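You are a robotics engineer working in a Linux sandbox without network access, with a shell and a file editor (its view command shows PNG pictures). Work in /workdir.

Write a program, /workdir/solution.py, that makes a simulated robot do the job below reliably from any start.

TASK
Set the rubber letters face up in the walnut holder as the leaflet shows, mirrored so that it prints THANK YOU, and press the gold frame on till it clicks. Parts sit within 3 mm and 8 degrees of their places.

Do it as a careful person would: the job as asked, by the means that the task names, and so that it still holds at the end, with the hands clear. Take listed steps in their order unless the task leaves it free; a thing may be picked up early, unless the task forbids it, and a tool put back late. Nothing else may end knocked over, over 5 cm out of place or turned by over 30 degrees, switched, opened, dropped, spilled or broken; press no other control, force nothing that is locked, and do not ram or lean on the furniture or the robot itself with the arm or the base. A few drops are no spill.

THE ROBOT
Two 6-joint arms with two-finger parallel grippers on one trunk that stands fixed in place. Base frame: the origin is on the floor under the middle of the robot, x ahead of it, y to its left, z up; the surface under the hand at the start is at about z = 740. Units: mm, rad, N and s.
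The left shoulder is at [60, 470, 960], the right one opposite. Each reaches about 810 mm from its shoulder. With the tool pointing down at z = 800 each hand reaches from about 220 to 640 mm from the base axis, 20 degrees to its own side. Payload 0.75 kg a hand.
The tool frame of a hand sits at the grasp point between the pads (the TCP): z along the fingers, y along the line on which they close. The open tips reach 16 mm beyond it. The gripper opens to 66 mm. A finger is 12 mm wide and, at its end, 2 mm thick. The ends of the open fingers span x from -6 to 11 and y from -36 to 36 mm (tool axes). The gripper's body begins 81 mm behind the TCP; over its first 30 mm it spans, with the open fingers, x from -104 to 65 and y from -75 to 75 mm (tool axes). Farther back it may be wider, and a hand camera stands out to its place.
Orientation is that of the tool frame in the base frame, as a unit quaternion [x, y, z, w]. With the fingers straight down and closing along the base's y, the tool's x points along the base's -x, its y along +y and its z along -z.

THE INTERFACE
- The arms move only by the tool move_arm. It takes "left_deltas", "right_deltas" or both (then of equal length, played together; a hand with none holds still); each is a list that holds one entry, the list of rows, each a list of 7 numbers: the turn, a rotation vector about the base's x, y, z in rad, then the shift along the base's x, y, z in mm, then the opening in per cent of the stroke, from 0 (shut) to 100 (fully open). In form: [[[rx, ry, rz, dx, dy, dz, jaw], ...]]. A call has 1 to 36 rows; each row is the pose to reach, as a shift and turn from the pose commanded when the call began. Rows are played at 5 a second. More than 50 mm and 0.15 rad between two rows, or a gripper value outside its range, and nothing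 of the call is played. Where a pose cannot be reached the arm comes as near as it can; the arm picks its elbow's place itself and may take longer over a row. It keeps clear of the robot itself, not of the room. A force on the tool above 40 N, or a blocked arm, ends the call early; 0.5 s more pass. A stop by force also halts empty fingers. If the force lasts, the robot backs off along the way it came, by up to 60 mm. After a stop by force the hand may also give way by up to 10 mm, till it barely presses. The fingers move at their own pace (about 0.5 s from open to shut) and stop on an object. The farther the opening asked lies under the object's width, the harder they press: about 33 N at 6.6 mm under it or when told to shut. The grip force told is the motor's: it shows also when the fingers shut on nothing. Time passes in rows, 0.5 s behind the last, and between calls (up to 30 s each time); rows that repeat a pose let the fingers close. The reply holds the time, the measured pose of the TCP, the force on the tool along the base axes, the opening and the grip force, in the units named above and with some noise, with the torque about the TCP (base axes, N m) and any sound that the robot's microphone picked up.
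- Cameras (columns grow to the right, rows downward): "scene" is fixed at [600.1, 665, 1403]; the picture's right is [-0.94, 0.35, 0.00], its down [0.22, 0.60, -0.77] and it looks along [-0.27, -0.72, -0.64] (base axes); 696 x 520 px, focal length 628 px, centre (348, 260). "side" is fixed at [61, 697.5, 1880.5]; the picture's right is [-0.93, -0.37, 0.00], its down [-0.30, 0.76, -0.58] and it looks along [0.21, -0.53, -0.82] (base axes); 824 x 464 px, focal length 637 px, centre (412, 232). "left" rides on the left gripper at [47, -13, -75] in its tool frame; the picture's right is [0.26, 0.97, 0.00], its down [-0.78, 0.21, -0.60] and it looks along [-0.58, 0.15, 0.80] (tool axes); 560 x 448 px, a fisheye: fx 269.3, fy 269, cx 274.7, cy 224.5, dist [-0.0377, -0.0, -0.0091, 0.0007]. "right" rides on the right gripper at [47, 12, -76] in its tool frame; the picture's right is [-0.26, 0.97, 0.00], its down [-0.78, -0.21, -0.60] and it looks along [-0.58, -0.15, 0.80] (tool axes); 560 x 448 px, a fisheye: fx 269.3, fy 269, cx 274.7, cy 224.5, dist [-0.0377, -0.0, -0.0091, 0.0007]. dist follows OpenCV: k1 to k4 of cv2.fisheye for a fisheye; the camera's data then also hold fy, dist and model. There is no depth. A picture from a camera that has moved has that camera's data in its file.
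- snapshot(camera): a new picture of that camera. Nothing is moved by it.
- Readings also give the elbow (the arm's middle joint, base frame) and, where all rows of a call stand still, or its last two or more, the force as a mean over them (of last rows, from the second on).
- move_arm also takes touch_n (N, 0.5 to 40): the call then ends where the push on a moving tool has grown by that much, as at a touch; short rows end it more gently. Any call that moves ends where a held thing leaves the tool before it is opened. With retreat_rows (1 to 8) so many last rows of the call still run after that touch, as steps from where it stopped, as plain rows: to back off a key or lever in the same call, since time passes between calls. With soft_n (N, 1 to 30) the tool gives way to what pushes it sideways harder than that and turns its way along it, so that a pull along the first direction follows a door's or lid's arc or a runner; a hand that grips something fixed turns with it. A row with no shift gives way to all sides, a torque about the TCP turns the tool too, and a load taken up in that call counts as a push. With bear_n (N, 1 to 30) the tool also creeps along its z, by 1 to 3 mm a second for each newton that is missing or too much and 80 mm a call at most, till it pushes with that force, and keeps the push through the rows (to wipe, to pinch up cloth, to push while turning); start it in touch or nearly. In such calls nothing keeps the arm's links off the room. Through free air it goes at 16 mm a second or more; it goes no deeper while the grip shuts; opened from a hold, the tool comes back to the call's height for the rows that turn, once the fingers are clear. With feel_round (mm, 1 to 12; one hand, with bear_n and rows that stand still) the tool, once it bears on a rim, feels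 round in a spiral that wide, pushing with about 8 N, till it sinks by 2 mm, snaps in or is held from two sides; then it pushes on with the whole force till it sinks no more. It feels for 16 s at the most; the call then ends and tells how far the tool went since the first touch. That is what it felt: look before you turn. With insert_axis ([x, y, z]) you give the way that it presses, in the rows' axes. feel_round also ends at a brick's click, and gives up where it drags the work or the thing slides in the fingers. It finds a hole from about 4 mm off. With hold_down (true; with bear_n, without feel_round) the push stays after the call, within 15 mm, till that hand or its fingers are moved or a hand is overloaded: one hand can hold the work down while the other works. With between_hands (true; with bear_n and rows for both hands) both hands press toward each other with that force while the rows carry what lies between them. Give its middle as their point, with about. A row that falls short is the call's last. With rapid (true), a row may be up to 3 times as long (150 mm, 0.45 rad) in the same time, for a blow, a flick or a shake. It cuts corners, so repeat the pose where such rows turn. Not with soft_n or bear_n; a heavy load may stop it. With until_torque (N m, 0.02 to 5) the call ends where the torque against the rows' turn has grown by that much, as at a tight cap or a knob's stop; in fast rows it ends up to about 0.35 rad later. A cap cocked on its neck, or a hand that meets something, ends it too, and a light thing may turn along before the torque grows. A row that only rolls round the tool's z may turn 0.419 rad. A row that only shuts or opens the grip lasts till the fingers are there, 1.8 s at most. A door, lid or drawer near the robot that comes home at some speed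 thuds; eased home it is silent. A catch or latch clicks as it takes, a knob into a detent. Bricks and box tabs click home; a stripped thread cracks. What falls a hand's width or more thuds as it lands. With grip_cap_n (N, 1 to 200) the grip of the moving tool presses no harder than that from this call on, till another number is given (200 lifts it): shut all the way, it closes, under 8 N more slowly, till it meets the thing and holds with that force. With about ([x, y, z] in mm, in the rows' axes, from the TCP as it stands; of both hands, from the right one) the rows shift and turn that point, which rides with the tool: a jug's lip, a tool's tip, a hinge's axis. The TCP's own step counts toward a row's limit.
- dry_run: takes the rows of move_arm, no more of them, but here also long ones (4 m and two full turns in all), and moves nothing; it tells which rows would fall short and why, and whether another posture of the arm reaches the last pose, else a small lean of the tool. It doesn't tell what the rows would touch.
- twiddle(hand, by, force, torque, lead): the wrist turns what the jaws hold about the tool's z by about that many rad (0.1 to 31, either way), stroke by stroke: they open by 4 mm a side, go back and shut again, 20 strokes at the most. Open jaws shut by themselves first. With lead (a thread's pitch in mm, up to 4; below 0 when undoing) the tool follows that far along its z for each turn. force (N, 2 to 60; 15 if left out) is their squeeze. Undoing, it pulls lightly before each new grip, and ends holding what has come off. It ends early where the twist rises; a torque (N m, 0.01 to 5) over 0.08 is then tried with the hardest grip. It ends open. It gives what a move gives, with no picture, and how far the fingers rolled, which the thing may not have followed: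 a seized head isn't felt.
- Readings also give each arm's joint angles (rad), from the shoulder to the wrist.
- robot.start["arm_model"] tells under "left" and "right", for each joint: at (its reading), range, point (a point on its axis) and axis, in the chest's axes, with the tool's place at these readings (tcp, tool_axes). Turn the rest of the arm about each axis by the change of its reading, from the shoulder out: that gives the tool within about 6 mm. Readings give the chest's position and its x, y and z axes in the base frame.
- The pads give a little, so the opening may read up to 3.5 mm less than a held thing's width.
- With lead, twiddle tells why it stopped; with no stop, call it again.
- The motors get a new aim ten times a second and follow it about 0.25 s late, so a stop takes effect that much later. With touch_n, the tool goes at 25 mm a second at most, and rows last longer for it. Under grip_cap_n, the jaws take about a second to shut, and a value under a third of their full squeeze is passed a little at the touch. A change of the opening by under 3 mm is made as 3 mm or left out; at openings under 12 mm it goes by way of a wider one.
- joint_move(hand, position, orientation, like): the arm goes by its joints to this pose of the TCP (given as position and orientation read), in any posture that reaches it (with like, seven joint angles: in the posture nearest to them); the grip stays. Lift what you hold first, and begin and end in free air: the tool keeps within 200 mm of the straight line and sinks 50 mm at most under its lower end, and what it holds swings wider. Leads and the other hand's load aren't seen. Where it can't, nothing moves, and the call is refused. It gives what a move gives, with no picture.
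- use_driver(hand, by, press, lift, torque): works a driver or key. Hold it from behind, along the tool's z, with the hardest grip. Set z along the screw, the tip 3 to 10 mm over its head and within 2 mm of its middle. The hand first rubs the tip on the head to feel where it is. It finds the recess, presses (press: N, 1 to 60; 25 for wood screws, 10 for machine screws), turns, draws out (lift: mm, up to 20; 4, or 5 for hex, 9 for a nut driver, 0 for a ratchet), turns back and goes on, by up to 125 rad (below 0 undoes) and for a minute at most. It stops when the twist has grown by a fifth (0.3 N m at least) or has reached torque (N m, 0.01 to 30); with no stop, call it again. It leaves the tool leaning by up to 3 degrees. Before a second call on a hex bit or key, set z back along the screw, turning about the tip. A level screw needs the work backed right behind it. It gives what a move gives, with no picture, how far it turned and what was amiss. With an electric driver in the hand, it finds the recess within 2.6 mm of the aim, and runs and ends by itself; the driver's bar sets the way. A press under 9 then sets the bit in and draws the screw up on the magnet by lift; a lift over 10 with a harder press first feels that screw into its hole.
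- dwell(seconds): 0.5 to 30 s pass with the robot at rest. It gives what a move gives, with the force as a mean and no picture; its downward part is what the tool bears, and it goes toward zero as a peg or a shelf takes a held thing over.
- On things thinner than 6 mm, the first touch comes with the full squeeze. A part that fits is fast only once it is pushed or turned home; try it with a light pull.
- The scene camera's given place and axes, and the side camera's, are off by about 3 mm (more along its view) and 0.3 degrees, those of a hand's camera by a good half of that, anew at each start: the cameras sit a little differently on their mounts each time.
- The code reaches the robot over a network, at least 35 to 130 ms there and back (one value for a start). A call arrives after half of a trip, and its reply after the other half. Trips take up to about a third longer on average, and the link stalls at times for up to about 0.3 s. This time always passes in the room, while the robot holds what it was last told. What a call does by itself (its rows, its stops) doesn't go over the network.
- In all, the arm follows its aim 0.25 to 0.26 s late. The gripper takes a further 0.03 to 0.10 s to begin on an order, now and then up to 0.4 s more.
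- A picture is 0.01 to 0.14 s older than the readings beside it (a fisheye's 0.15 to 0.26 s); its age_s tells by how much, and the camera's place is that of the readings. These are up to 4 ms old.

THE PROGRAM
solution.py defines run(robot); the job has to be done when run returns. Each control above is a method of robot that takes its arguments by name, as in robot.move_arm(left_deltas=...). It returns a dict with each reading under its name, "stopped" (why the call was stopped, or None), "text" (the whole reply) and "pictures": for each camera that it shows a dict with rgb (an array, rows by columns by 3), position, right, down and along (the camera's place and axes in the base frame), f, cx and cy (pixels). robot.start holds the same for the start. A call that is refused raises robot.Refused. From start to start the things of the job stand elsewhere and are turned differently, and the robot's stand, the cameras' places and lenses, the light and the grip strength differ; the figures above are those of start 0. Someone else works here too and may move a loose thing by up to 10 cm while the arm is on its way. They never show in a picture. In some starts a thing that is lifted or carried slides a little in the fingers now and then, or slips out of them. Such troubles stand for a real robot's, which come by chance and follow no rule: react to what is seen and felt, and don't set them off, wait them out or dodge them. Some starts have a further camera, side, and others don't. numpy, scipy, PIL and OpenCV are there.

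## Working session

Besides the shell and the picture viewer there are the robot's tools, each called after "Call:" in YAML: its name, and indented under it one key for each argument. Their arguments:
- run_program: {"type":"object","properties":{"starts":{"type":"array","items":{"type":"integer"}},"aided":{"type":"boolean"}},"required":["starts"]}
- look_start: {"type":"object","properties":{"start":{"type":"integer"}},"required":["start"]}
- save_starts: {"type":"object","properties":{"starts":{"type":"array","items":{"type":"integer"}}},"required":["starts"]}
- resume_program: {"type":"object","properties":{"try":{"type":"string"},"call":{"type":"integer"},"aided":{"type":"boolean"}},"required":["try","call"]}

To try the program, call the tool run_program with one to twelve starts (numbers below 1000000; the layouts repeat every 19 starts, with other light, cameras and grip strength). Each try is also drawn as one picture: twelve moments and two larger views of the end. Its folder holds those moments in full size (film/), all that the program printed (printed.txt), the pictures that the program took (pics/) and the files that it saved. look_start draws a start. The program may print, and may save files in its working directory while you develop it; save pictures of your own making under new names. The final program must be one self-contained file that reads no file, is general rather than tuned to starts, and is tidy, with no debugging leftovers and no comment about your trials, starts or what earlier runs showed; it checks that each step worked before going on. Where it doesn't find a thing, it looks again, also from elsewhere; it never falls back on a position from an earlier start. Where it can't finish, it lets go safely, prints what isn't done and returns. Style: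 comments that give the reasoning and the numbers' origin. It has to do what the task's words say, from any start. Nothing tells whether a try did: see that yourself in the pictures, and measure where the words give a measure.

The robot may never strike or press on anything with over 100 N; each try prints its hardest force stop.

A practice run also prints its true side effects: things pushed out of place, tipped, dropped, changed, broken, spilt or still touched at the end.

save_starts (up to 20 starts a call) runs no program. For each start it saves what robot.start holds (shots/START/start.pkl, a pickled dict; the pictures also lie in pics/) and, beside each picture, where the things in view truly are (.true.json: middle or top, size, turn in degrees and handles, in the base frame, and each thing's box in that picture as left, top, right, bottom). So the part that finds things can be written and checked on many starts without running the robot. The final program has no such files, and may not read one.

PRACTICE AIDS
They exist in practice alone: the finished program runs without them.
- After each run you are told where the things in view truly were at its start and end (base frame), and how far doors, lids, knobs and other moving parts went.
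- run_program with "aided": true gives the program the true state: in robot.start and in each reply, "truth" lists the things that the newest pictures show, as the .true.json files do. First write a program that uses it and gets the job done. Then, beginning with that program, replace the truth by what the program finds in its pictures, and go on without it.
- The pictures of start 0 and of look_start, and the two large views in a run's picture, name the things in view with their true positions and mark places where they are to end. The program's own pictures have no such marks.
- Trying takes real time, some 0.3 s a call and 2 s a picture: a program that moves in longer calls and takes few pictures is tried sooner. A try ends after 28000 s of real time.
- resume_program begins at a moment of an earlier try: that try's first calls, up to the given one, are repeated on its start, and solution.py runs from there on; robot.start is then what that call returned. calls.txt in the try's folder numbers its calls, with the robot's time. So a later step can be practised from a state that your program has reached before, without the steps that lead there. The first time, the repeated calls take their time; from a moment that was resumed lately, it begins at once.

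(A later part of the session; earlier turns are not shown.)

```bash
cd /workdir/dev && cat src/p5_ground.py src/p6_blocks.py src/p7_find.py
```

```text
# ---------------------------------------------------------------- board and holder

BOARD_BOX = box([*-BOARD, 0], [*BOARD, BOARD_TOP])
HOLDER_BOX = box([*-HOLDER, BOARD_TOP], [*HOLDER, HOLDER_TOP])


def pocket_place(slot):
    """The middle of a pocket's mouth; slot 0 is at the robot's right."""
    return np.array([0, (slot - 4) * PITCH, HOLDER_TOP])


def rim(middle, half, kind, sense, gap, weight=1.):
    """A level rectangle's outline; sense is 1 where the feature is higher outside."""
    signs = np.array([[1, 1, 0], [-1, 1, 0], [-1, -1, 0], [1, -1, 0], [1, 1, 0]])
    corners = middle + signs * np.r_[half, 0]
    return np.concatenate([edge(a, b, sense * unit(a + b - 2 * middle), kind, gap, weight)
                           for a, b in zip(corners, corners[1:])])


@functools.lru_cache(None)
def pocket_rim(slot):
    """An empty pocket is darker than the walnut round it."""
    return rim(pocket_place(slot), POCKET, BRIGHT, 1, 4, 0.7)


def ground_outline(eye, seated=(), blockers=()):
    """Board, holder and the letters in it as seen from the eye. Shadows blur foot edges."""
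    outline = np.concatenate([
        box_outline([*-HOLDER, BOARD_TOP], [*HOLDER, HOLDER_TOP], eye, BRIGHT, 1, 4, 0.3, 0.5),
        box_outline([*-BOARD, 0], [*BOARD, BOARD_TOP], eye, WARM, -1, 8, 0.3),
        *(seated_face(slot) if slot in seated else pocket_rim(slot) for slot in range(9))])
    blockers = [(HOLDER_BOX[0], HOLDER_BOX[1] - 0.1), *blockers]
    return outline[~hidden(outline[:, POINT], eye, blockers)]


def find_board(picture):
    """The board's pose in the base frame; None if the picture does not show it."""
    view = View(picture, camera_pose(picture))
    tops = np.r_[rim(HOLDER_TOP * UP, HOLDER, BRIGHT, 1, 14, 2.),
                 rim(BOARD_TOP * UP, BOARD, WARM, -1, 24)]
    places = grid(np.arange(280, 580, 7.), np.arange(-240, 240, 7.), [TABLE_Z])
    fits = []
    for T in sweep([view], tops, places, np.arange(-24, 25, 3) * DEG, 3):
        fits.append(fit_outline(view, lambda T, eye: ground_outline(apply(inv(T), eye)),
                                T, T[:3, 3], np.diag([6, 6, 3, 0.006, 0.006, 0.03]) ** 2))
    fit = max(fits, key=lambda f: f.share * f.seen)
    if fit.share < 0.4:
        return None
    yaw = np.arctan2(fit.T[1, 0], fit.T[0, 0])
    return pose(rz(yaw), [*fit.T[:2, 3], TABLE_Z])


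def place_view(arm, view, seated, blockers):
    """Puts a hand's view right by the board and holder in it; tells if that worked."""
    def outline_at(T, eye):
        return ground_outline(apply(inv(T), eye), seated, blockers)

    start, pivot, cov = np.eye(4), arm.tool[:3, 3], arm.doubt()
    lost = np.trace(cov[:3, :3]) > 3 ** 2
    fit = refine([view], outline_at, start, start, pivot, cov)
    for attempt in range(6):
        if fit.share > 0.6 and (attempt > 2 or not lost):
            break
        # The board lies loose, so it may have been nudged since the last picture.
        other = fit_outline(view, outline_at, start, pivot, cov + attempt * spread(1.2, 0.25))
        fit = max(fit, other, key=lambda f: f.share * f.seen)
    if fit.share < 0.37 or fit.seen < 15:
        return False
    view.T = inv(fit.T) @ view.T
    arm.learn(view.T @ inv(arm.mount), fit.info)
    return True


def place_by_letters(arm, view, blockers):
    """The holder has a millimetre or two of play between its cleats. While the frame
    hides it, only the letters in the frame's window tell where it stands."""
    glyphs = np.concatenate([seated_glyph(slot, view.eye) for slot in range(9)])
    glyphs = glyphs[~hidden(glyphs[:, POINT], view.eye, blockers)]
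    fit = fit_outline(view, lambda T, eye: glyphs, np.eye(4), arm.tool[:3, 3],
                      spread(1.2, [0.15, 0.15, 0.4]), (5, 3, 2))
    if fit.share > 0.5:
        view.T = inv(fit.T) @ view.T
        arm.correct(view.T @ inv(arm.mount))


# ---------------------------------------------------------------- leaflet and frame

SHEET_POSE = pose(ry(SHEET_LEAN), [0, 0, 6])    # its lower edge stands 6 mm above the table


def leaflet_outline():
    corners = apply(SHEET_POSE, [[0, -SHEET[0], 0], [0, SHEET[0], 0], [0, *SHEET],
                                 [0, -SHEET[0], SHEET[1]], [0, -SHEET[0], 0]])
    middle = corners[:4].mean(0)
    return np.concatenate([edge(a, b, unit(2 * middle - a - b), BRIGHT, 12)
                           for a, b in zip(corners, corners[1:])])


def find_leaflet(views):
    """The pose of the leaflet's lower edge; None if it does not show. The search begins
    15 mm behind the board, whose own edge looks much the same."""
    outline = leaflet_outline()
    places = grid(np.arange(BOARD[0] + 15, 320, 7.), np.arange(-260, 260, 10.), [0.])
    cov = np.diag([8, 12, 2, 0.006, 0.006, 0.04]) ** 2
    fits = [refine(views, lambda T, eye: outline, T, T, T[:3, 3], cov, (8, 6, 4, 3, 2))
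            for T in sweep(views, outline, places, np.arange(-21, 22, 3) * DEG, 4)]
    fit = max(fits, key=lambda f: f.share * f.seen)
    return fit.T if fit.share > 0.38 else None


def frame_boxes(T, grow=0.):
    """The frame's two rails and its two ends, each as a plate and a skirt."""
    (x, y), (u, v), top = FRAME + grow, WINDOW - grow, FRAME_HEIGHT + grow
    parts = (([u, -y, top - 3], [x, y, top]), ([x - 3, -y, -grow], [x, y, top]),
             ([-x, v, top - 3], [x, y, top]), ([-x, y - 3, -grow], [x, y, top]))
    return [box(low, high, side) for side in (T, T @ pose(rz(np.pi))) for low, high in parts]


def frame_outline(T, eye, blockers=()):
    """The frame's own origin lies under its middle, level with the skirt's lower edge."""
    outline = np.r_[
        box_outline([*-FRAME, 0], [*FRAME, FRAME_HEIGHT], apply(inv(T), eye), ANY, 1, 4, 0.4, 0.7),
        rim(FRAME_HEIGHT * UP, WINDOW, ANY, 1, 4)]
    return outline[~hidden(apply(T, outline[:, POINT]), eye, blockers)]


def ground_at(points, grounds):
    """The height of the table, or of the highest of the boxes, under each point."""
    height = np.zeros(points.shape[:-1])
    for T, half in grounds:
        over = (np.abs((points[..., :2] - T[:2, 3]) @ T[:2, :2]) < half[:2]).all(-1)
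        height = np.where(over, np.maximum(height, T[2, 3] + half[2]), height)
    return height


def lowered(points, places, grounds):
    """The places, each raised until none of the points about it is under the ground."""
    height = (ground_at(places[:, None] + points, grounds) - points[:, 2]).max(1)
    return np.c_[places[:, :2], height]


# The frame lies nearly along the holder, unless it fell: then it may lie at any turn, and
# lean on the holder with an end, or with a rail if it is still about alongside.
FRAME_LYING = [rz(yaw * DEG) for yaw in range(-30, 31, 3)]
FRAME_FALLEN = ([rz(yaw * DEG) @ rx(pitch * DEG) @ ry(roll * DEG) for yaw in range(-90, 90, 5)
                 for pitch, roll in ((0, 0), (-12, -15), (-12, 15), (12, -15), (12, 15), (-12, 0), (12, 0))]
                + [rz(yaw * DEG) @ ry(roll * DEG) for yaw in range(-15, 16, 5)
                   for roll in (-45, -30, -15, 15, 30, 45)])


def find_frame(views, turns, grounds, cov):
    """The best fit of the frame, resting on the grounds with about one of these turns."""
    tops = np.r_[rim(FRAME_HEIGHT * UP, FRAME, GOLD, -1, 20),
                 rim(FRAME_HEIGHT * UP, WINDOW, GOLD, 1, 20)]
    skirt = rim(np.zeros(3), FRAME, GOLD, 1, 20)[:, POINT]
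    places, guesses = grid(np.arange(-150, 180, 5.), np.arange(-200, 201, 10.), [0]), []
    for R in turns:
        origins = lowered(skirt @ R.T, places, grounds)
        score = sum(agreement(view, tops, R, origins, 3) for view in views)
        guesses.append((score.max(), pose(R, origins[score.argmax()])))
    guesses.sort(key=lambda guess: -guess[0])
    fits = [refine(views, frame_outline, T, T, T[:3, 3], cov, (8, 6, 6, 4, 3, 2))
            for _, T in guesses[:4 + len(turns) // 12]]
    return max(fits, key=lambda f: f.share * f.seen ** 0.5)
# ---------------------------------------------------------------- the letter blocks

# A block's frame lies under its foot, with z toward the rubber and y to the letter's top.
FOOT = np.array([[-9., -12, 0], [9, 12, 16]])
HEAD = np.array([[-8.9, -8.95, 16], [8.9, 8.95, 26.5]])
BLOCK_TOP = 28.                     # the letter stands 1.5 mm proud of the head
MIDDLE = np.array([0., 0, 14])
CORNERS = np.array([[x, y, z] for part in (FOOT, HEAD + [[0, 0, 0], [0, 0, 1.5]])
                    for x in part[:, 0] for y in part[:, 1] for z in part[:, 2]])
HALF_TURN = pose(rz(np.pi))


def arc(a, b, start, end, y=0.):
    t = np.linspace(start, end, 1 + abs(end - start) // 15) * DEG
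    return np.c_[a * np.cos(t), y + b * np.sin(t)].tolist()


def mirrored(half):
    return half + [[-x, y] for x, y in half[::-1]]


# The faces in the leaflet's order from right to left, traced from close pictures:
# polygons that run anticlockwise round the black.
GLYPHS = {
    "T": [mirrored([[1.5, -6.3], [1.5, 3.95], [5.45, 3.95], [5.45, 6.3]])],
    "H": [mirrored([[2.5, -0.8], [2.5, -6.3], [5.45, -6.3], [5.45, 6.3], [2.5, 6.3],
                    [2.5, 1.6]])],
    "A": [mirrored([[2.25, -3.1], [3.3, -6.3], [6.2, -6.3], [1.5, 6.3]]),
          [[0, 2.6], [1.3, -0.8], [-1.3, -0.8]]],
    "N": [[[-5.4, -6.3], [-2.3, -6.3], [2.75, 1.7], [2.75, -6.3], [5.4, -6.3], [5.4, 6.3],
           [2.3, 6.3], [-2.75, -1.7], [-2.75, 6.3], [-5.4, 6.3]]],
    "K": [[[5.35, -6.3], [5.35, 6.3], [2.5, 6.3], [2.5, 1.3], [-2.7, 6.3], [-6, 6.3],
           [-0.8, 0.8], [-6.4, -6.3], [-3.1, -6.3], [1.1, -1], [2.5, -2.2], [2.5, -6.3]]],
    "leaf": [[[-3.1, 6.3], [-5.1, 2.8], [-4.9, 1.4], [-6.6, -0.2], [-4.8, -2.8], [-4.5, -4.1],
              [-0.8, -4.9], [-0.4, -7.7], [0.6, -7.7], [0.6, -4.2], [1.5, -3.5], [4.6, -2.7],
              [6.4, 1.7], [4.7, 2.3], [4.6, 3.8], [3, 5.5], [0.7, 4.5], [-0.5, 5.6]]],
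    "Y": [mirrored([[1.5, -6.3], [1.5, -0.9], [5.8, 6.3], [2.7, 6.3], [0.1, 1.7]])],
    "O": [arc(6.5, 6.5, 0, 345), arc(3.45, 4.1, 345, 0)],
    "U": [arc(5.55, 5.2, 180, 360, -1.2) + [[5.55, 6.3], [2.75, 6.3]]
          + arc(2.75, 2.75, 360, 180, -1.2) + [[-2.75, 6.3], [-5.55, 6.3]]],
}
LETTERS = list(GLYPHS)
EITHER_WAY = ("N", "O")             # the same after a half turn


@functools.lru_cache(None)
def glyph_edges(letter):
    rows = []
    for polygon in GLYPHS[letter]:
        corners = np.c_[polygon, np.full(len(polygon), BLOCK_TOP)]
        for a, b in zip(corners, np.roll(corners, -1, 0)):
            if norm(b - a) > 1.2:
                out = np.cross(unit(b - a), UP)         # the tracing took in 0.12 mm of blur
                rows.append(edge(a - 0.12 * out, b - 0.12 * out, out, BRIGHT, 1.5, 0.7, 0.5))
    return np.concatenate(rows)


def body_edges():
    """Samples on all edges of a block, with the normals of the two faces that meet there."""
    profile = np.array([[12, 0], [12, 16], [8.95, 16], [8.95, 26.5]])
    profile = np.r_[profile, profile[::-1] * [-1, 1]]
    ring = [np.c_[np.full(8, x), profile] for x in (-8.95, 8.95)]
    after = np.roll(ring[0], -1, 0)
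    faces = np.cross(unit(after - ring[0]), [1, 0, 0])
    rows = []
    for k in range(8):
        parts = [(ring[0][k], ring[1][k], faces[k - 1])]
        parts += [(r[k], r[(k + 1) % 8], np.array([x, 0, 0])) for r, x in zip(ring, (-1, 1))]
        for a, b, face in parts:
            e = edge(a, b, face + faces[k], ANY, 2.5, trim=0.8)
            rows.append(np.c_[e, np.tile(np.r_[face, faces[k]], (len(e), 1))])
    return np.concatenate(rows)


BODY_EDGES = body_edges()


def block_boxes(T=None, grow=0.):
    return [box(FOOT[0] - grow, FOOT[1] + grow, T), box(HEAD[0] - grow, HEAD[1] + grow, T)]


def glyph_outline(letter, eye):
    """The raised letter shows its base on the eye's side and its top on the other."""
    glyph = glyph_edges(letter).copy()
    glyph[glyph[:, SIDE] @ eye > 0, 2] = HEAD[1, 2]
    return glyph


def block_outline(T, eye, letter=None, blockers=()):
    """What the eye sees of a block with pose T. Creases count less than the silhouette."""
    own = apply(inv(T), eye)
    to_eye = own - BODY_EDGES[:, POINT]
    facing = sum((to_eye * BODY_EDGES[:, k:k + 3]).sum(1) > 0 for k in (11, 14))
    outline = BODY_EDGES[facing > 0, :11]
    outline[:, WEIGHT] = np.where(facing[facing > 0] == 1, 1, 0.3)
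    outline = outline[~hidden(outline[:, POINT], own, block_boxes(grow=-0.15))]
    if letter and unit(own - BLOCK_TOP * UP)[2] > 0.35:
        outline = np.r_[outline, glyph_outline(letter, own)]
    return outline[~hidden(apply(T, outline[:, POINT]), eye, blockers)]


def seat(slot):
    """A block's pose in its pocket: the letter's top points away from the robot."""
    return pose(rz(-np.pi / 2), pocket_place(slot) - POCKET_DEPTH * UP)


@functools.lru_cache(None)
def seated_face(slot):
    """The rim of a seated block's face; it has play, so it counts less than a pocket."""
    return rim(apply(seat(slot), HEAD[1, 2] * UP), HEAD[1, :2], ANY, 1, 4, 0.4)


def seated_glyph(slot, eye):
    T = seat(slot)
    glyph = glyph_outline(LETTERS[slot], apply(inv(T), eye))
    return np.c_[apply(T, glyph[:, POINT]), glyph[:, ALONG] @ T[:3, :3].T,
                 glyph[:, SIDE] @ T[:3, :3].T, glyph[:, KIND:]]
# ---------------------------------------------------------------- finding blocks

REGION = np.array([[-208, -376], [205, 320]])   # the free table round the board


def sharpness(view, points):
    """Pixels per mm at the points."""
    return view.lens.f[0] / norm(points - view.eye)


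def pale_spots(views, grounds, blockers):
    """Places 11 mm above the ground that have a block's colour from all sides, while
    their surroundings have not, with that contrast; the clearest first."""
    xs, ys = np.arange(-232, 230, 3.), np.arange(-400, 345, 3.)
    points = grid(xs, ys, [0.])
    points[:, 2] = ground_at(points, grounds) + 11
    total, weight = np.zeros((2, len(points)))
    for view in views:
        seen = view.sees(points) & ~hidden(points, view.eye, blockers)
        trust = seen * np.minimum(sharpness(view, points), 1.5) ** 2
        total += trust * np.log(0.15 + 0.85 * sample(blur(view.pale, 1.5), view.project(points)))
        weight += trust
    pale = np.float32(np.exp((total - 0.5) / (weight + 0.25))).reshape(len(xs), len(ys))
    pale = blur(pale, 1.5)
    # Against the palest pair of opposite neighbours 22 mm off, a long edge shows none.
    pairs = [(np.roll(pale, way, (0, 1)) + np.roll(pale, np.negative(way), (0, 1))) / 2
             for way in ((7, 0), (7, 3), (5, 5), (3, 7), (0, 7), (-3, 7), (-5, 5), (-7, 3))]
    contrast = (pale - np.max(pairs, 0)).ravel()
    contrast[(points[:, :2] < REGION[0]).any(1) | (points[:, :2] > REGION[1]).any(1)] = 0
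    spots = []
    while contrast.max() > 0.12 and len(spots) < 16:
        spots.append((points[contrast.argmax()], contrast.max()))
        contrast[norm(points[:, :2] - spots[-1][0][:2]) < 19] = 0
    return spots


def best_views(views, point, blockers):
    """The three sharpest of the views that show the whole of a block at this point."""
    round_it = point + grid([-9, 9], [-9, 9], [-4, 12])
    views = [view for view in views if view.sees(round_it).all()
             and not hidden(round_it[1::2], view.eye, blockers).any()]
    return sorted(views, key=lambda view: -sharpness(view, point))[:3]


@functools.lru_cache(None)
def glyph_picture(letter):
    """The middle 17 mm of a face at 2 pixels per mm, x down and y across."""
    fine = np.full((136, 136), 255, np.uint8)
    cv2.fillPoly(fine, [np.int32(np.round((np.array(polygon)[:, ::-1] + 8.5) * 128 - 8))
                        for polygon in GLYPHS[letter]], 0, shift=4)
    return blur(np.float32(cv2.resize(fine, (34, 34), interpolation=cv2.INTER_AREA)), 1.3)


def read_face(views, T, yaws, slack):
    """Which letter lies on top of a block near pose T, within `slack` mm and turned by
    one of the yaws: the correlation with the pictures, the letter and its pose."""
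    steps = np.arange(-8.25 - slack, 8.3 + slack, 0.5)
    face = grid(steps, steps, [BLOCK_TOP - 0.5]).reshape(len(steps), len(steps), 3)
    top = apply(T, BLOCK_TOP * UP)
    trust = np.array([(sharpness(view, top) * unit(view.eye - top) @ T[:3, 2]) ** 2
                      for view in views])
    best = (0., None, T)
    for yaw in yaws:
        turned = T @ pose(rz(yaw))
        patches = [sample(view.rgb, view.project(apply(turned, face))).mean(-1) for view in views]
        for letter in LETTERS:
            match = sum(w * cv2.matchTemplate(patch, glyph_picture(letter), cv2.TM_CCOEFF_NORMED)
                        for w, patch in zip(trust / trust.sum(), patches))
            if match.max() > best[0]:
                shift = np.array(np.unravel_index(match.argmax(), match.shape)) / 2 - slack
                best = (match.max(), letter, turned @ pose(p=[*shift, 0]))
    return best


def fit_block(views, T, letter, blockers, cov, reaches=(4, 3, 2, 2)):
    return refine(views, lambda T, eye: block_outline(T, eye, letter, blockers),
                  T, T, apply(T, MIDDLE), cov, reaches)


def right_way_up(views, T, letter):
    """An H differs from its half turn only by its bar, 0.4 mm above its stems' middle."""
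    if letter != "H":
        return T
    ys, height = np.arange(-8, 8.1, 0.25), 0
    for view in views:
        for sign, xs in ((1, [-1, 0, 1]), (-1, [-4.5, -4, -3.5, 3.5, 4, 4.5])):
            strip = apply(T, grid(xs, ys, [BLOCK_TOP - 0.7])).reshape(len(xs), -1, 3)
            grey = sample(view.rgb, view.project(strip)).mean((0, 2))
            dark = ramp(grey - grey.min(), 0.7 * np.ptp(grey) + 1e-6, 0.3 * np.ptp(grey))
            height += sign * (dark @ ys) / dark.sum()
    return T if height > 0 else T @ HALF_TURN


def levels(point, grounds):
    """The heights on which a block near this point may rest, a pocket's floor included."""
    heights = set(ground_at(point + grid([-8, 8], [-8, 8], [0]), grounds))
    return heights | {HOLDER_TOP - POCKET_DEPTH} if HOLDER_TOP in heights else heights


class Block:
    """A loose block: its pose, and its letter or None while that has not been read."""

    def __init__(self, T, letter):
        self.T, self.letter = T, letter
        self.upright = T[2, 2] > 0.98
        self.inspected = False      # from close by

    @property
    def middle(self):
        return apply(self.T, MIDDLE)


def find_upright(views, point, grounds, blockers):
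    """The block that stands face up near the point, if one does. The right letter
    correlates by about 0.9, anything else by 0.7 at the most."""
    match, letter, T = max((read_face(views, pose(p=[*point[:2], z]), np.arange(36) * 10 * DEG, 7)
                            for z in levels(point, grounds)), key=lambda found: found[0])
    if match < 0.8:
        return None
    turns = range(0, 180, 15) if letter == "O" else (0,)    # only its foot tells an O's turn
    fit = max((fit_block(views, T @ pose(rz(turn * DEG)), letter, blockers,
                         spread([2, 2, 1], [1, 1, 6])) for turn in turns), key=lambda f: f.share)
    return Block(right_way_up(views, fit.T, letter), letter) if fit.share > 0.5 else None


# How a block can rest on the level: on its foot, its letter, a flat side, a stepped
# side, and that side's two edges (16 degrees on). Against something else, it leans anyhow.
RESTING = (np.eye(3), rx(np.pi), ry(np.pi / 2), rx(np.pi / 2), rx(106.2 * DEG))
LEANING = [turn(a * DEG) for turn in (rx, ry) for a in (25, 60, 125, 155)] + [
    rx(a * DEG) @ rz(b * DEG) for a in (30, 70, 110, 150) for b in (45, 135)]


def set_down(R, places, grounds):
    """The origins of a block, turned by R, that rests with its middle over each place."""
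    return lowered((BODY_EDGES[::2, POINT] - MIDDLE) @ R.T, places, grounds) - R @ MIDDLE


def silhouette_score(views, T, places, blockers, blur_mm):
    """How well a block's silhouette meets the border of the pale, for each origin."""
    total = weight = 0
    for view in views:
        outline = block_outline(T, view.eye, None, blockers)
        outline = outline[outline[:, WEIGHT] == 1]
        outline[:, KIND] = PALE
        sigma = float(np.ceil(blur_mm * sharpness(view, T[:3, 3])))
        if len(outline):
            total += agreement(view, outline, T[:3, :3], places, sigma)
            weight += len(outline) * min(sharpness(view, T[:3, 3]), 1)
    return total / (weight + 10) + np.zeros(len(places))


def face_darkness(views, T):
    """How much darker the darkest third of the letter's face is than its brightest,
    in the view that faces it best; None if none does."""
    top = apply(T, BLOCK_TOP * UP)
    view = max(views, key=lambda view: unit(view.eye - top) @ T[:3, 2])
    if unit(view.eye - top) @ T[:3, 2] < 0.3:
        return None
    face = apply(T, grid(np.arange(-6.5, 7), np.arange(-6.5, 7), [BLOCK_TOP - 0.5]))
    return np.ptp(np.percentile(sample(view.log, view.project(face)).mean(-1), (15, 85)))


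def judge(views, T, blockers):
    """How well a block with this pose explains the views: 1 or more if it is right.
    Each view may be a millimetre off, so the outline settles in each by itself."""
    score = 0
    for view in views:
        fit = fit_block([view], T, None, blockers, spread(0.8, 0.7), (4, 2, 2))
        score += fit.share + silhouette_score([view], fit.T, fit.T[None, :3, 3], blockers, 0.5)[0]
    darkness = face_darkness(views, T)      # a letter makes about 1.2, a bare face 0.1
    return score / len(views) + (0 if darkness is None else 0.3 * ramp(darkness, 0.3, 0.8) - 0.15)


def find_lying(views, point, grounds, blockers):
    """The block that lies anyhow near the point, and how well it fits."""
    places = point + grid(np.arange(-14, 15, 3.5), np.arange(-14, 15, 3.5), [0])
    found = []
    for tilts, count, cov, bonus in ((RESTING, 12, spread([2, 2, 0.7], [1.5, 1.5, 8]), 0.08),
                                     (LEANING, 8, spread(2, 12), 0.)):
        guesses = []
        for R in (rz(yaw * DEG) @ tilt for tilt in tilts for yaw in range(0, 360, 15)):
            origins = set_down(R, places, grounds)
            score = silhouette_score(views, pose(R, np.median(origins, 0)), origins, blockers, 1.4)
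            guesses.append((score.max(), pose(R, origins[score.argmax()])))
        for _, T in sorted(guesses, key=lambda guess: -guess[0])[:count]:
            T = fit_block(views, T, None, blockers, cov, (6, 4, 3, 2, 2)).T
            found.append((judge(views, T, blockers) + bonus, T))
    score, T = max(found, key=lambda pair: pair[0])
    facing = [view for view in views if unit(view.eye - T[:3, 3]) @ T[:3, 2] > 0.55]
    if facing:
        match, letter, read = read_face(facing, T, (0, np.pi), 2)
        if match > 0.8:
            T = fit_block(views, T @ pose(inv(T)[:3, :3] @ read[:3, :3]), letter, blockers,
                          spread(1.5, 3)).T
            return Block(right_way_up(facing, T, letter), letter if T[2, 2] > 0.5 else None), score
    return Block(T, None), score
```

```bash
cd /workdir/dev && cat src/p8_scene.py src/p9_plan.py
```

```text
# ---------------------------------------------------------------- what is where

# The table, the cleats round the holder, and room for the heap of cloth at the right.
FIXTURES = [box([-400, -900, -50], [600, 900, 0]), BOARD_BOX, HOLDER_BOX,
            box([-31, -122, BOARD_TOP], [31, 122, 18]),
            box([-130, -600, 0], [170, -350, 40]), box([-110, -600, 0], [150, -395, 90])]
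FRAME_SEAT = pose(p=[0, 0, 33])     # its 3 mm plate lies on the blocks' shoulders


def in_place(T, letter):
    """Whether a block is in its pocket, with a margin to the task's 3 mm and 8 degrees.
    Heights are hard to see, but one that has not dropped in stands 12 mm too high."""
    home = seat(LETTERS.index(letter))
    if letter in EITHER_WAY and T[:3, 0] @ home[:3, 0] < 0:
        T = T @ HALF_TURN
    miss = step_between(home, T, apply(home, MIDDLE))
    return norm(miss[:2]) < 2.5 and miss[2] < 5 and norm(miss[3:]) < 5 * DEG


def frame_height(T):
    """How far the frame's highest corner is above its seat; infinite if it is not over it."""
    corners = apply(T, grid([-FRAME[0], FRAME[0]], [-FRAME[1], FRAME[1]], [0]))
    over = (np.abs(np.abs(corners[:, :2]) - FRAME) < 3).all() and T[2, 2] > 0
    return corners[:, 2].max() - FRAME_SEAT[2, 3] if over else np.inf


class Scene:
    """The things on the table, as last seen."""

    def __init__(self):
        self.leaflet = None
        self.frame = None
        self.seated = set()
        self.blocks = []
        self.doubtful = []          # pale spots that no block has explained
        self.missed = []            # places at which a block was not got hold of

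    def sheet(self):
        """The leaflet; until it has been seen, a wall as near as it could stand."""
        if self.leaflet is None:
            return box([0, -500, 0], [20, 500, SHEET[1]], shifted(SHEET_POSE, [140, 0, 0]))
        return box([0, -SHEET[0], -6], [20, *SHEET], self.leaflet @ SHEET_POSE)

    def frame_box(self):
        return [] if self.frame is None else [box([*-FRAME, 0], [*FRAME, FRAME_HEIGHT], self.frame)]

    def grounds(self):
        return [BOARD_BOX, HOLDER_BOX] + self.frame_box()

    def things(self, without=None, grow=0.):
        """Boxes of all that stands on board and table, but for one block or the frame."""
        boxes = [self.sheet()]
        if self.frame is not None and self.frame is not without:
            boxes += frame_boxes(self.frame, grow)
        for slot in self.seated:
            boxes += block_boxes(seat(slot), min(grow, -0.1))
        for block in self.blocks:
            if block is not without:
                boxes += block_boxes(block.T, grow)
        return boxes

    def blockers(self, without=None):
        return [HOLDER_BOX] + self.things(without, 1.)

    def solids(self, without=None):
        return FIXTURES + self.things(without)

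    def block(self, letter):
        return next((block for block in self.blocks if block.letter == letter), None)

    def misses(self, block):
        return sum(norm(place - block.middle) < 15 for place in self.missed)

    def waiting(self):
        """The loose blocks in the order of work. One that lies on the holder is in the
        way and comes first; those that are hard to take or to read come last."""
        def rank(block):
            slot = LETTERS.index(block.letter) if block.letter else len(LETTERS)
            return block.middle[2] < HOLDER_TOP, self.misses(block), slot

        return sorted((block for block in self.blocks if rank(block)[2] not in self.seated), key=rank)

    def is_seated(self, views, slot):
        """Whether the right letter sits in this pocket, the right way round and home;
        None if no view shows the pocket."""
        T, letter = seat(slot), LETTERS[slot]
        top = apply(T, BLOCK_TOP * UP)
        views = sorted((view for view in views if view.sees(top + grid([-8, 8], [-8, 8], [0])).all()
                        and unit(view.eye - top)[2] > 0.5), key=lambda v: -sharpness(v, top))[:2]
        others = [HOLDER_BOX] + [b for s in self.seated - {slot} for b in block_boxes(seat(s))]

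        def shows_it(view):
            match, read, face = read_face([view], T, np.arange(4) * np.pi / 2, 2.5)
            turned = letter not in EITHER_WAY + ("H",) and face[:3, 0] @ T[:3, 0] < 0.5
            fit = fit_block([view], T, letter, others, spread([1, 1, 3], 3))
            return (match > 0.75 and read == letter and not turned
                    and fit.share > 0.4 and in_place(fit.T, letter))

        return any(map(shows_it, views)) if views else None

    def check_seats(self, views):
        """Notes which letters are in; of a pocket that no view shows, nothing changes."""
        if self.frame is not None and norm(self.frame[:2, 3]) < FRAME[0]:
            return                  # the frame covers them
        for slot in range(9):
            verdict = self.is_seated(views, slot)
            if verdict is not None:
                (self.seated.add if verdict else self.seated.discard)(slot)

    def add(self, block):
        """Enters a block; another one with its letter or at its place was an older sight."""
        self.blocks = [other for other in self.blocks if norm(other.middle - block.middle) > 15
                       and (other.letter is None or other.letter != block.letter)]
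        if block.letter and in_place(block.T, block.letter):
            self.seated.add(LETTERS.index(block.letter))
        else:
            self.blocks.append(block)

    def examine(self, views, point):
        """Enters the block that the views show near the point, if there is one."""
        grounds, blockers = self.grounds(), self.blockers()
        views = best_views(views, point, blockers)
        if not views:
            return None
        block = find_upright(views, point, grounds, blockers)
        if block is None:
            block, score = find_lying(views, point, grounds, blockers)
            block = (find_upright(views, block.middle, grounds, blockers)
                     or (block if score > 0.88 else None))
        if block:
            self.add(block)
        return block

    def rebuild(self, views):
        """Finds everything anew in a set of views."""
        self.blocks, self.doubtful = [], []
        middle = sorted(views, key=lambda view: norm(view.eye[:2] - [85, 0]))[:4]
        if self.leaflet is None:
            self.leaflet = find_leaflet(views)
        self.frame = self.locate_frame(middle)
        self.check_seats(views)
        grounds, blockers = self.grounds(), self.blockers()
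        for point, _ in pale_spots(views, grounds, blockers):
            near = best_views(views, point, blockers)
            if near and self.is_open(point):
                block = find_upright(near, point, grounds, blockers)
                if block and self.block(block.letter) is None:
                    self.add(block)
        # The rest, with the upright blocks out of the picture.
        for point, _ in pale_spots(views, grounds, self.blockers())[:8]:
            if len(self.blocks) + len(self.seated) < 9 and self.is_open(point):
                if self.examine(views, point) is None:
                    self.doubtful.append(point)

    def is_open(self, point):
        """Whether there is room at the point for a block that is not yet known."""
        return distances(point[None], self.things())[0] > 7

    def locate_frame(self, views):
        """The frame's pose: where it was, on the holder, or else anywhere on the board."""
        starts = [shifted(FRAME_SEAT, UP * z) for z in (0, 6, 12)]
        starts += [] if self.frame is None else [self.frame]
        fit = max((refine(views, frame_outline, T, T, T[:3, 3], spread(3, 2), (6, 4, 3, 2))
                   for T in starts), key=lambda f: f.share)
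        stamp = box([*-HOLDER, 0], [*HOLDER, HOLDER_TOP + 4])
        for turns, grounds, cov in ((FRAME_LYING, [BOARD_BOX], spread([4, 6, 1], [0.4, 0.4, 2.5])),
                                    (FRAME_FALLEN, [BOARD_BOX, stamp], spread(6, 8))):
            if fit.share < 0.6:
                fit = max(fit, find_frame(views, turns, grounds, cov), key=lambda f: f.share)
        return fit.T if fit.share > 0.5 and fit.seen > 60 else None
# ---------------------------------------------------------------- planning

DOWN = np.diag([-1., 1, -1])        # the tool pointing straight down
TIPS = np.array([[-1, 0, 15.7], [10, 0, 15.7]])
HOVER = 28.                         # the hand looks from this far above a grip
MOST_TILT = 56 * DEG                # beyond it, the gripper's body meets the table


class Grip:
    """A way to hold a thing: the tool's pose in the thing's frame, and the width held.
    The fingers close along `across`, tilted about it from the thing's own downward,
    and their tips pass the point by `depth`."""

    def __init__(self, across, side, tilt, point, width, depth=3.7, room=14):
        down = np.array([1, 0, 0]) if across[2] else -UP
        z, y = rot(np.multiply(across, tilt)) @ down, np.multiply(across, side)
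        R = np.c_[np.cross(y, z), y, z]
        self.tool = pose(R, point - R @ [PAD[0], 0, TIPS[0, 2] - depth])
        self.tilt, self.width = abs(tilt), width
        self.opening = min(width + room, STROKE)


def top_grip(across, side, tilt, point, width):
    """A grip whose lowest fingertip, not its pads' middle, is as high as the point."""
    grip = Grip(across, side, tilt, np.array(point, float), width)
    grip.tool[2, 3] += point[2] - apply(grip.tool, TIPS)[:, 2].min()
    return grip


# Only the head, across the holder, can be held while a block goes into its pocket. The
# tips stay 3.5 mm above the foot's shoulders, or the board, as the arm may land 3 mm low.
LEANS = [(side, tilt * DEG) for side in (1, -1) for tilt in range(-48, 49, 8)]
HEAD_GRIPS = [top_grip([0, 1, 0], *lean, [0, 0, FOOT[1, 2] + 3.5], 18.) for lean in LEANS]
BLOCK_GRIPS = HEAD_GRIPS + [
    Grip(across, side, tilt * DEG, height * UP, width)
    for across, height, width in (([1, 0, 0], 14, 18.), ([0, 1, 0], 9, 24.))
    for side in (1, -1) for tilt in range(-180, 180, 9)]
# For a block that lies against something: by its ends too, shallower, and less open.
TIGHT_GRIPS = [
    Grip(across, side, tilt * DEG, height * UP, width, depth, 9)
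    for across, height, width in (([1, 0, 0], 6, 18.), ([1, 0, 0], 14, 18.), ([1, 0, 0], 22, 18.),
                                  ([0, 1, 0], 7, 24.), ([0, 1, 0], 26, 18.), ([0, 0, 1], 14, 28.))
    for side in (1, -1) for tilt in range(-180, 180, 15) for depth in (2, -3)]

# The frame is held across its skirt, and pressed by a fingertip on each of its rails.
FRAME_GRIPS = [top_grip([1, 0, 0], *lean, [0, y, 3.5], 2 * FRAME[0])
               for lean in LEANS for y in range(-60, 61, 15)]
# With both fingertips in its window it can be dragged, where no finger gets round it.
DRAG_GRIPS = [top_grip([0, 1, 0], *lean, [0, y, 6], STROKE) for lean in LEANS for y in (-25, 0, 25)]
PRESS_OPENING = FRAME[0] + WINDOW[0] - 3
PRESS_POSES = [FRAME_SEAT @ top_grip([1, 0, 0], *lean, FRAME_HEIGHT * UP, 0).tool
               for lean in LEANS]


def back_way(tool):
    """The way up that is square to the fingers' closing line."""
    return unit(UP - tool[2, 1] * tool[:3, 1])


def effort(arm, tool, opening, solids, squeeze=0.):
    """How awkward a tool pose is for the arm; infinite if it cannot come down onto it."""
    tilt = np.arccos(np.clip(-tool[2, 2], -1, 1))
    above = shifted(tool, back_way(tool) * HOVER)
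    if tilt > MOST_TILT or not (arm.reaches(tool, 0.05) and arm.reaches(above, 0.03)):
        return np.inf
    gap = clearance(tool, opening, solids) + squeeze
    if gap < 0 or clearance(above, opening, solids) + squeeze < 0:
        return np.inf
    q = arm.joints(tool)
    return ((tilt / 0.7) ** 2 + ramp(gap, 3, 0) + ramp(q[2], 0.9, 0.5) + ramp(q[4], 0.7, 0.3)
            + ramp(abs(q[5]), 2.5, 3) + ramp(abs(q[3]), 1, 1.5))


class Hop:
    """One pick and place: the arm, its grip, and the pose that the thing is to get."""

    def __init__(self, cost, arm, grip, target, final):
        self.cost, self.arm, self.grip, self.target, self.final = cost, arm, grip, target, final


def cheapest(hops):
    hop = min(hops, key=lambda hop: hop.cost, default=None)
    return hop if hop and hop.cost < np.inf else None


class Planner:
    """Finds the next hop for a block. Chance has a say in the costs, the more the
    oftener it was not got hold of, so that a hop that failed is not simply repeated."""

    def __init__(self, scene, arms, block, grips=(), squeeze=0.):
        self.scene, self.arms, self.block, self.squeeze = scene, arms, block, squeeze
        self.solids = scene.solids(block)
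        self.chance = 0.2 + scene.misses(block)
        self.holds = sorted(self.ways_to_hold(block.T, grips), key=lambda hold: hold[0])

    def effort(self, arm, T, grip):
        return effort(arm, T @ grip.tool, grip.opening, self.solids, self.squeeze)

    def ways_to_hold(self, T, grips):
        ways = [(self.effort(arm, T, grip) + self.chance * RNG.random(), arm, grip)
                for arm in self.arms for grip in grips]
        return [way for way in ways if way[0] < np.inf]

    def seatings(self):
        """The ways in which the block can be held in its pocket; they count double."""
        T = seat(LETTERS.index(self.block.letter))
        return [Hop(2 * cost, arm, grip, target, True)
                for target in ([T, T @ HALF_TURN] if self.block.letter in EITHER_WAY else [T])
                for cost, arm, grip in self.ways_to_hold(target, HEAD_GRIPS)]

    def direct(self, T):
        return cheapest(Hop(hop.cost + self.effort(hop.arm, T, hop.grip), hop.arm, hop.grip,
                            hop.target, True) for hop in self.seatings)

    def free_spots(self, count=6):
        """Free places on the board, best where both arms reach: midway between them."""
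        middle = self.arms[0].base[1, 3]
        spots = grid([-92., -72, -56], np.arange(-240., 241, 20), [BOARD_TOP])
        room = distances(spots + 10 * UP, [HOLDER_BOX] + self.scene.things(self.block))
        cost = (np.abs(spots[:, 1] - middle) / 60 + (spots[:, 0] + 92) / 60
                + 2 * ramp(room, 45, 25) + 0.2 * RNG.random(len(spots)))
        chosen = []
        for i in np.argsort(cost):
            if room[i] > 25 and all(norm(spots[i] - spot) > 35 for _, spot in chosen):
                chosen.append((cost[i], spots[i]))
        return chosen[:count] + chosen[count::3]

    def via(self, tilts, onward):
        """The best hop to a free spot, to rest there with one of these tilts; `onward`
        tells what it costs to go on from such a pose. Let go with a lean of up to 18
        degrees, half of what would tip it over, a block rocks into its rest."""
        best = None
        for spot_cost, spot in self.free_spots():
            for R in (rz(yaw * DEG) @ tilt for tilt in tilts for yaw in range(0, 360, 30)):
                options = [(cost + (lean / 14) ** 2 + (angle(-UP, leaning @ grip.tool[:3, 2]) / 0.7) ** 2,
                            cost + (lean / 14) ** 2, arm, grip, leaning)
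                           for cost, arm, grip in self.holds if abs(R[2] @ grip.tool[:3, 1]) < 0.1
                           for lean in (0, -9, 9, -18, 18)
                           for leaning in [R @ rot(grip.tool[:3, 1] * lean * DEG)]]
                rest = None
                for least, cost, arm, grip, leaning in sorted(options, key=lambda o: o[0])[:40]:
                    if best and spot_cost + least + (rest or 0) > best.cost:
                        break
                    T = pose(leaning, set_down(leaning, spot[None], [BOARD_BOX])[0])
                    cost += self.effort(arm, T, grip)
                    if cost < np.inf:
                        if rest is None:
                            rest = onward(pose(R, set_down(R, spot[None], [BOARD_BOX])[0]))
                        best = cheapest([Hop(spot_cost + cost + rest, arm, grip, T, False),
                                         *([best] if best else [])])
                        if rest == np.inf:
                            break
        return best

    def next_hop(self):
        """Into the pocket if that can be done; else onto a spot from which it can; else
        upright to where both arms reach; else onto its side, ready to be stood up; else
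        out into the open as it is."""
        def to_pocket(T):
            hop = self.direct(T)
            return hop.cost if hop else np.inf

        def to_upright(T):
            return min((way[0] for way in self.ways_to_hold(
                T, [grip for grip in BLOCK_GRIPS if 35 * DEG < grip.tilt < 50 * DEG])), default=np.inf)

        hop = None
        if self.block.letter:
            hop = self.direct(self.block.T)
            if hop is None or hop.cost > 4:
                other = self.via(RESTING[:1], to_pocket)
                if other and (hop is None or other.cost + 2 < hop.cost):
                    hop = other
        sides = [turn(way * np.pi / 2) for turn in (rx, ry) for way in (1, -1)]
        return (hop or self.via(RESTING[:1], lambda T: 0) or self.via(sides, to_upright)
                or self.via([RESTING[1], *sides], lambda T: 0))


def viewpoints(arm, point, distance, solids):
    """Tool poses whose camera has the point at this distance, just above the fingers
    in its picture, each with the direction in which it sees the point."""
    ray = arm.mount[:3, :3] @ [0, -np.sin(22 * DEG), np.cos(22 * DEG)]
    found = []
    for R in (rz(yaw * DEG) @ ry(tilt * DEG) @ DOWN
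              for yaw in range(0, 360, 15) for tilt in (0, -14, -28)):
        tool = pose(R, point - R @ (ray * distance + arm.mount[:3, 3]))
        if arm.reaches(tool, 0.15) and clearance(tool, STROKE, solids) > 12:
            found.append((tool, R @ ray))
    return found
```

```bash
cd /workdir/dev && sed -n 1,300p src/pa_job.py
```

```text
# ---------------------------------------------------------------- the job

class Load:
    """A block in a hand or about to be: the grip, and its pose G in the tool frame."""

    # Its play in the fingers (across them, along them, upward), and a likely turn.
    PLAY, TURN = spread([0.7, 1.5, 1.5], [3, 1.5, 1.5]), 9 * DEG

    def __init__(self, grip, letter=None):
        self.grip, self.letter, self.G = grip, letter, inv(grip.tool)

    def balls(self):
        return np.r_[apply(self.G, MIDDLE), 26][None]

    def boxes(self, T):
        return block_boxes(T, 1.5)

    def places(self, scene, arm):
        """Poses just above the board at which it could be let go, each with a cost."""
        T = arm.tool @ self.G
        return [(cost, pose(R, set_down(R, spot[None], [BOARD_BOX])[0] + 2 * UP))
                for cost, spot in Planner(scene, [arm], Block(T, None)).free_spots()
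                for R in (rz(yaw * DEG) @ T[:3, :3] for yaw in range(0, 360, 30))]

    def outline(self, T, eye, blockers=()):
        return block_outline(T, eye, self.letter, blockers)

    def find(self, view, T, blockers):
        """Its pose in a view from right above; it has to be near T."""
        fit = fit_outline(view, lambda T, eye: self.outline(T, eye, blockers), T,
                          apply(T, MIDDLE), spread([2.5, 2.5, 1], [2, 2, 4]), (5, 3, 2), 150)
        inside = sample(view.pale, view.project(apply(fit.T, 0.6 * (CORNERS - MIDDLE) + MIDDLE)))
        if fit.share < 0.42 or inside.mean() < 0.3:
            raise Trouble("a block is not where it was")
        return fit.T


class FrameLoad(Load):
    """The same for the frame, which the pads hold upright by its flat sides."""

    PLAY, TURN = spread([0.7, 1.5, 1.5], [2, 0.3, 1]), 3 * DEG

    def balls(self):
        middles = apply(self.G, grid([-17, 17], np.linspace(-107, 107, 12), [7]))
        return np.c_[middles, np.full(len(middles), 13)]

    def boxes(self, T):
        return frame_boxes(T, 1.)

    def places(self, scene, arm):
        return [(abs(x) / 100, pose(R, [x, 0, BOARD_TOP + 1]))
                for x in (-85, -70, 70, 85) for R in (rz(0), rz(np.pi))
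                if R[:, 0] @ (arm.tool @ self.G)[:3, 0] > 0]

    def outline(self, T, eye, blockers=()):
        return frame_outline(T, eye, blockers)

    def find(self, view, T, blockers):
        fit = fit_outline(view, lambda T, eye: self.outline(T, eye, blockers), T,
                          T[:3, 3], spread([2, 2, 1], 0.7), (5, 3, 2), 150)
        if fit.share < 0.5:
            raise Trouble("the frame is not where it was")
        return fit.T


class Job:
    def __init__(self, robot):
        self.robot = robot
        self.scene = Scene()
        base = inv(self.locate_board())
        self.arms = [Arm(robot, hand, base) for hand in ("left", "right")]
        self.out = set(self.arms)       # the arms that are not parked
        self.load = None
        self.presses = 0                # on the frame, since it was laid on
        for arm in self.arms:
            self.look(arm)

    def locate_board(self):
        for camera in ("scene", "side", "left", "right") * 2:
            try:
                board = find_board(snapshot(self.robot, camera))
            except self.robot.Refused:
                continue
            if board is not None:
                return board
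        raise Trouble("no camera shows the board")

    # ------------------------------------------------------------ moving and looking

    def go(self, arm, tool):
        """Takes the hand up, over and down to a pose, with the other arm out of the way."""
        for other in self.out - {arm}:
            self.park(other)
        self.out.add(arm)
        self.transit(arm, tool)

    def park(self, arm):
        side = 1 if arm.hand == "left" else -1
        self.transit(arm, arm.base @ pose(rz(-side * 0.5) @ DOWN, [290, 380 * side, 1000]))
        self.out.discard(arm)

    def transit(self, arm, tool):
        """Of ever higher ways, and then of ways nearer the robot, takes the first that is clear."""
        start, solids = arm.tool, self.scene.solids()
        load = self.load.balls() if self.load else np.zeros((0, 4))
        ways = []
        for back, height in ((0, 60), (0, 90), (0, 130), (60, 130), (120, 170), (180, 220)):
            ends = [shifted(T, UP * max(height - T[2, 3], 0)) for T in (start, tool)]
            middle = [shifted(T, [-back, 0, 0]) for T in ends] if back else []
            corners = np.array([np.clip(arm.joints(T), LOWEST - 0.2, HIGHEST + 0.1)
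                                for T in (ends[0], *middle, ends[1], tool)])
            steps = np.concatenate([np.linspace(a, b, 14)[1:] for a, b in
                                    zip(corners[:-2], corners[1:-1])])[:-1]
            gap = min(clearance(arm.model(q)[0], max(arm.jaw, arm.width), solids, load)
                      - 100 * meets_bar(arm.hand, q) for q in steps)
            ways.append((gap, corners))
            if gap > 6:
                break
        corners = max(ways, key=lambda way: way[0])[1]
        arm.travel(np.r_[[arm.q], corners])
        if norm(arm.tool[:3, 3] - tool[:3, 3]) > 12:
            arm.aim = None
            raise Trouble(f"the {arm.hand} arm did not get where it was sent")

    def look(self, arm):
        view = arm.view()
        held = self.load.boxes(arm.tool @ self.load.G) if self.load else []
        view.placed = place_view(arm, view, self.scene.seated, self.scene.things(grow=1.5) + held)
        return view

    def look_from(self, arm, tool):
        arm.jaw = STROKE
        self.go(arm, tool)
        return self.look(arm)

    def look_down(self, arm, point, distance):
        """A view of a point from as near above as the arm gets."""
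        options = viewpoints(arm, point, distance, self.scene.solids())
        if not options:
            return self.look(arm)
        return self.look_from(arm, min(options, key=lambda o: o[1][2] + 0.05 * RNG.random())[0])

    def look_at_holder(self, arm):
        return self.look_down(arm, np.array([0, 50 if arm.hand == "left" else -50, 50]), 170)

    def survey(self, jitter=0.):
        """Finds all things anew, from five viewpoints of each hand: its half of the holder,
        the board in front of that, the near and the far corner, and the board's end."""
        views = []
        for arm in sorted(self.arms, key=lambda arm: arm not in self.out):
            side = np.array([1, 1 if arm.hand == "left" else -1, 1])
            views.append(self.look_at_holder(arm))
            for point, way in (([-80, 60, 10], [1, -1, -3]), ([-100, 235, 10], [1, -1, -4]),
                               ([70, 215, 10], [0, -1, -2]), ([10, 170, 10], [0.5, 1, -3])):
                point = side * point + jitter * RNG.normal(size=3) * [30, 30, 0]
                way = unit(side * way + jitter * RNG.normal(size=3))
                options = viewpoints(arm, point, 210, self.scene.solids())
                if options:
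                    views.append(self.look_from(arm, max(options, key=lambda o: o[1] @ way)[0]))
        self.scene.rebuild([view for view in views if view.placed] or views)

    def look_round(self, arm, point):
        """Three views of a point, from ways as far apart as can be."""
        options = viewpoints(arm, point, 150, self.scene.solids())
        views, ways = [], [-UP]
        for _ in range(3 if options else 0):
            tool, way = max(options, key=lambda o: min(angle(o[1], w) for w in ways)
                            + 0.1 * RNG.random())
            ways.append(way)
            views.append(self.look_from(arm, tool))
        return views

    def inspect(self, point, block=None):
        """Looks closely at a place and enters what lies there, instead of this block.
        Which way up an H stands shows only from above."""
        arm = min(self.arms, key=lambda arm: norm(apply(arm.base, SHOULDER[arm.hand]) - point))
        if block and block.letter == "H" and block.upright:
            views = [self.look_down(arm, point, 140)]
        else:
            views = self.look_round(arm, point)
        self.scene.blocks = [other for other in self.scene.blocks if other is not block]
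        block = self.scene.examine(views, point)
        if block:
            block.inspected = len(views) == 1 or not (block.letter == "H" and block.upright)
        return block

    # ------------------------------------------------------------ picking and placing

    def pick(self, arm, load, T, blockers, widths):
        """Takes the thing with pose T, after a look from right above it. If the arm lands
        off its mark or the fingers close on the wrong width, it aims off and tries again."""
        grip, offset = load.grip, np.zeros(3)
        tool = T @ grip.tool
        arm.jaw = grip.opening
        self.go(arm, shifted(tool, back_way(tool) * HOVER))
        for _ in range(4):
            T = load.find(self.look(arm), T, blockers)
            tool = T @ grip.tool
            arm.line(shifted(tool, offset), pace=8)
            if norm(apply(tool, PAD) - apply(arm.tool, PAD)) < 3.5:
                arm.set_jaw(0)
                if min(abs(arm.width + 1 - w) for w in widths) < 2.5:   # the pads give 1 mm
                    break
                arm.set_jaw(grip.opening)
            offset = np.clip(offset + 0.6 * (apply(tool, PAD) - apply(arm.tool, PAD)), -2.5, 2.5)
            arm.line(shifted(tool, back_way(tool) * HOVER))
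        else:
            raise Trouble("the fingers do not get hold of a part")
        # The fingers have centred it and squared it up.
        in_hand, across = inv(arm.tool) @ T, grip.tool[:3, 1]
        R = rot(np.cross(in_hand[:3, :3] @ across, [0, 1, 0])) @ in_hand[:3, :3]
        pad = apply(inv(in_hand), PAD)
        load.G = pose(R, PAD - R @ (pad - across * (across @ pad)))
        self.load = load

    def look_at_load(self, arm):
        """Looks where the hand is, and how its load sits in it. It can slide and turn
        between the pads, but hardly across them, and a slide down is the likeliest."""
        load, view = self.load, self.look(arm)
        tool = arm.tool
        start, pivot, across, up = tool @ load.G, apply(tool, PAD), tool[:3, 1], back_way(tool)
        axes = np.kron(np.eye(2), np.c_[across, np.cross(up, across), up])
        fits = [refine([view], load.outline, T, T, pivot, axes @ load.PLAY @ axes.T)
                for T in (moved(start, axes @ [0, along, rise, turn * load.TURN, 0, 0], pivot)
                          for along, rise, turn in grid([-3, 0, 3], [-9, -6, -3, 0, 3], [-1, 0, 1]))]

        def merit(fit):
            _, along, rise, turn = (step_between(start, fit.T, pivot) @ axes)[:4]
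            return fit.share - 0.01 * (2 * abs(along) + max(-rise, 3 * rise) + abs(turn) / DEG)

        fit = max(fits, key=merit)
        if fit.share < 0.45 or arm.width < load.grip.width - 4:
            raise Trouble("what was held does not show in the hand")
        load.G = inv(tool) @ fit.T
        return view

    def release(self, arm):
        """Opens the fingers and lifts them off; gives the pose at which the load was let go."""
        T = arm.tool @ self.load.G
        arm.set_jaw(self.load.grip.opening)
        self.load = None
        arm.line(shifted(arm.tool, back_way(arm.tool) * HOVER))
        return T

    def stage(self, arm, target):
        """Sets the held block down on the board, and sees how it has come to rest."""
        load = self.load
        self.go(arm, shifted(target, HOVER * UP) @ inv(load.G))
        self.look_at_load(arm)
        # If it has turned in the fingers, the hand keeps its pose and the block its lean.
        R = arm.tool[:3, :3] @ load.G[:3, :3]
        middle = apply(target, MIDDLE)
        T = pose(R, set_down(R, middle[None], self.scene.grounds())[0])
        arm.line(T @ inv(load.G), pace=6)
        middle = apply(self.release(arm), MIDDLE)
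        view = self.look(arm)
        block = self.scene.examine([view], middle) if target[2, 2] > 0.5 else None
        if block is None or block.letter is None:
            block = self.inspect(middle, block)
        if block is None:
            raise Trouble("a block that was set down does not show")

    def feed(self, arm, target):
        """Feeds the held block into its pocket; tells whether it has got past the rim."""
        def depth():
            return HOLDER_TOP - apply(arm.tool, foot)[2]

        foot = self.load.G[:3, 3]
        above = shifted(target, (POCKET_DEPTH + 4) * UP) @ inv(self.load.G)
        arm.line(above, pace=4)
        arm.trim(foot, above)
        tool = shifted(arm.tool, (depth() - 5.5) * UP)
        arm.line(tool, pace=2)
        # On the rim, it is rubbed round in a spiral with the arm's spring on it, a few
        # rows at a time: once it has dropped in, it would drag the board along.
        miss = (target[:3, 3] - apply(arm.tool, foot))[:2]
        turns = np.linspace(0, 6 * np.pi, 24)
        spiral = (0.6 + turns / 11)[:, None] * np.c_[np.cos(turns), np.sin(turns)]
        q = np.r_[arm.joints(tool)[:3], arm.q[3:]]
        for goals in np.split(np.array([q + arm.wrist_turn(foot, miss + step) for step in spiral]), 6):
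            if depth() < 2.5:
                arm.play(goals, hold=0)
        return depth() > 2.5

    def insert(self, arm, target):
        """Sets the held block into its pocket and checks that it sits there."""
        load, slot = self.load, LETTERS.index(self.load.letter)
        self.go(arm, shifted(target, (POCKET_DEPTH + 22) * UP) @ inv(load.G))
        self.look_at_load(arm)
        for attempt in range(6):
            if effort(arm, target @ inv(load.G), load.grip.width, self.scene.solids(), 4) == np.inf:
                raise Trouble(f"{load.letter} has turned too far in the fingers")
            arm.line(shifted(target, (POCKET_DEPTH + 9) * UP) @ inv(load.G), pace=6)
            self.look_at_load(arm)
            if self.feed(arm, target):
                break
            arm.line(shifted(arm.tool, 16 * UP))
        else:
            raise Trouble(f"{load.letter} does not go into its pocket")
        arm.line(shifted(arm.tool, (target - arm.tool @ load.G)[2, 3] * UP), pace=4)
```

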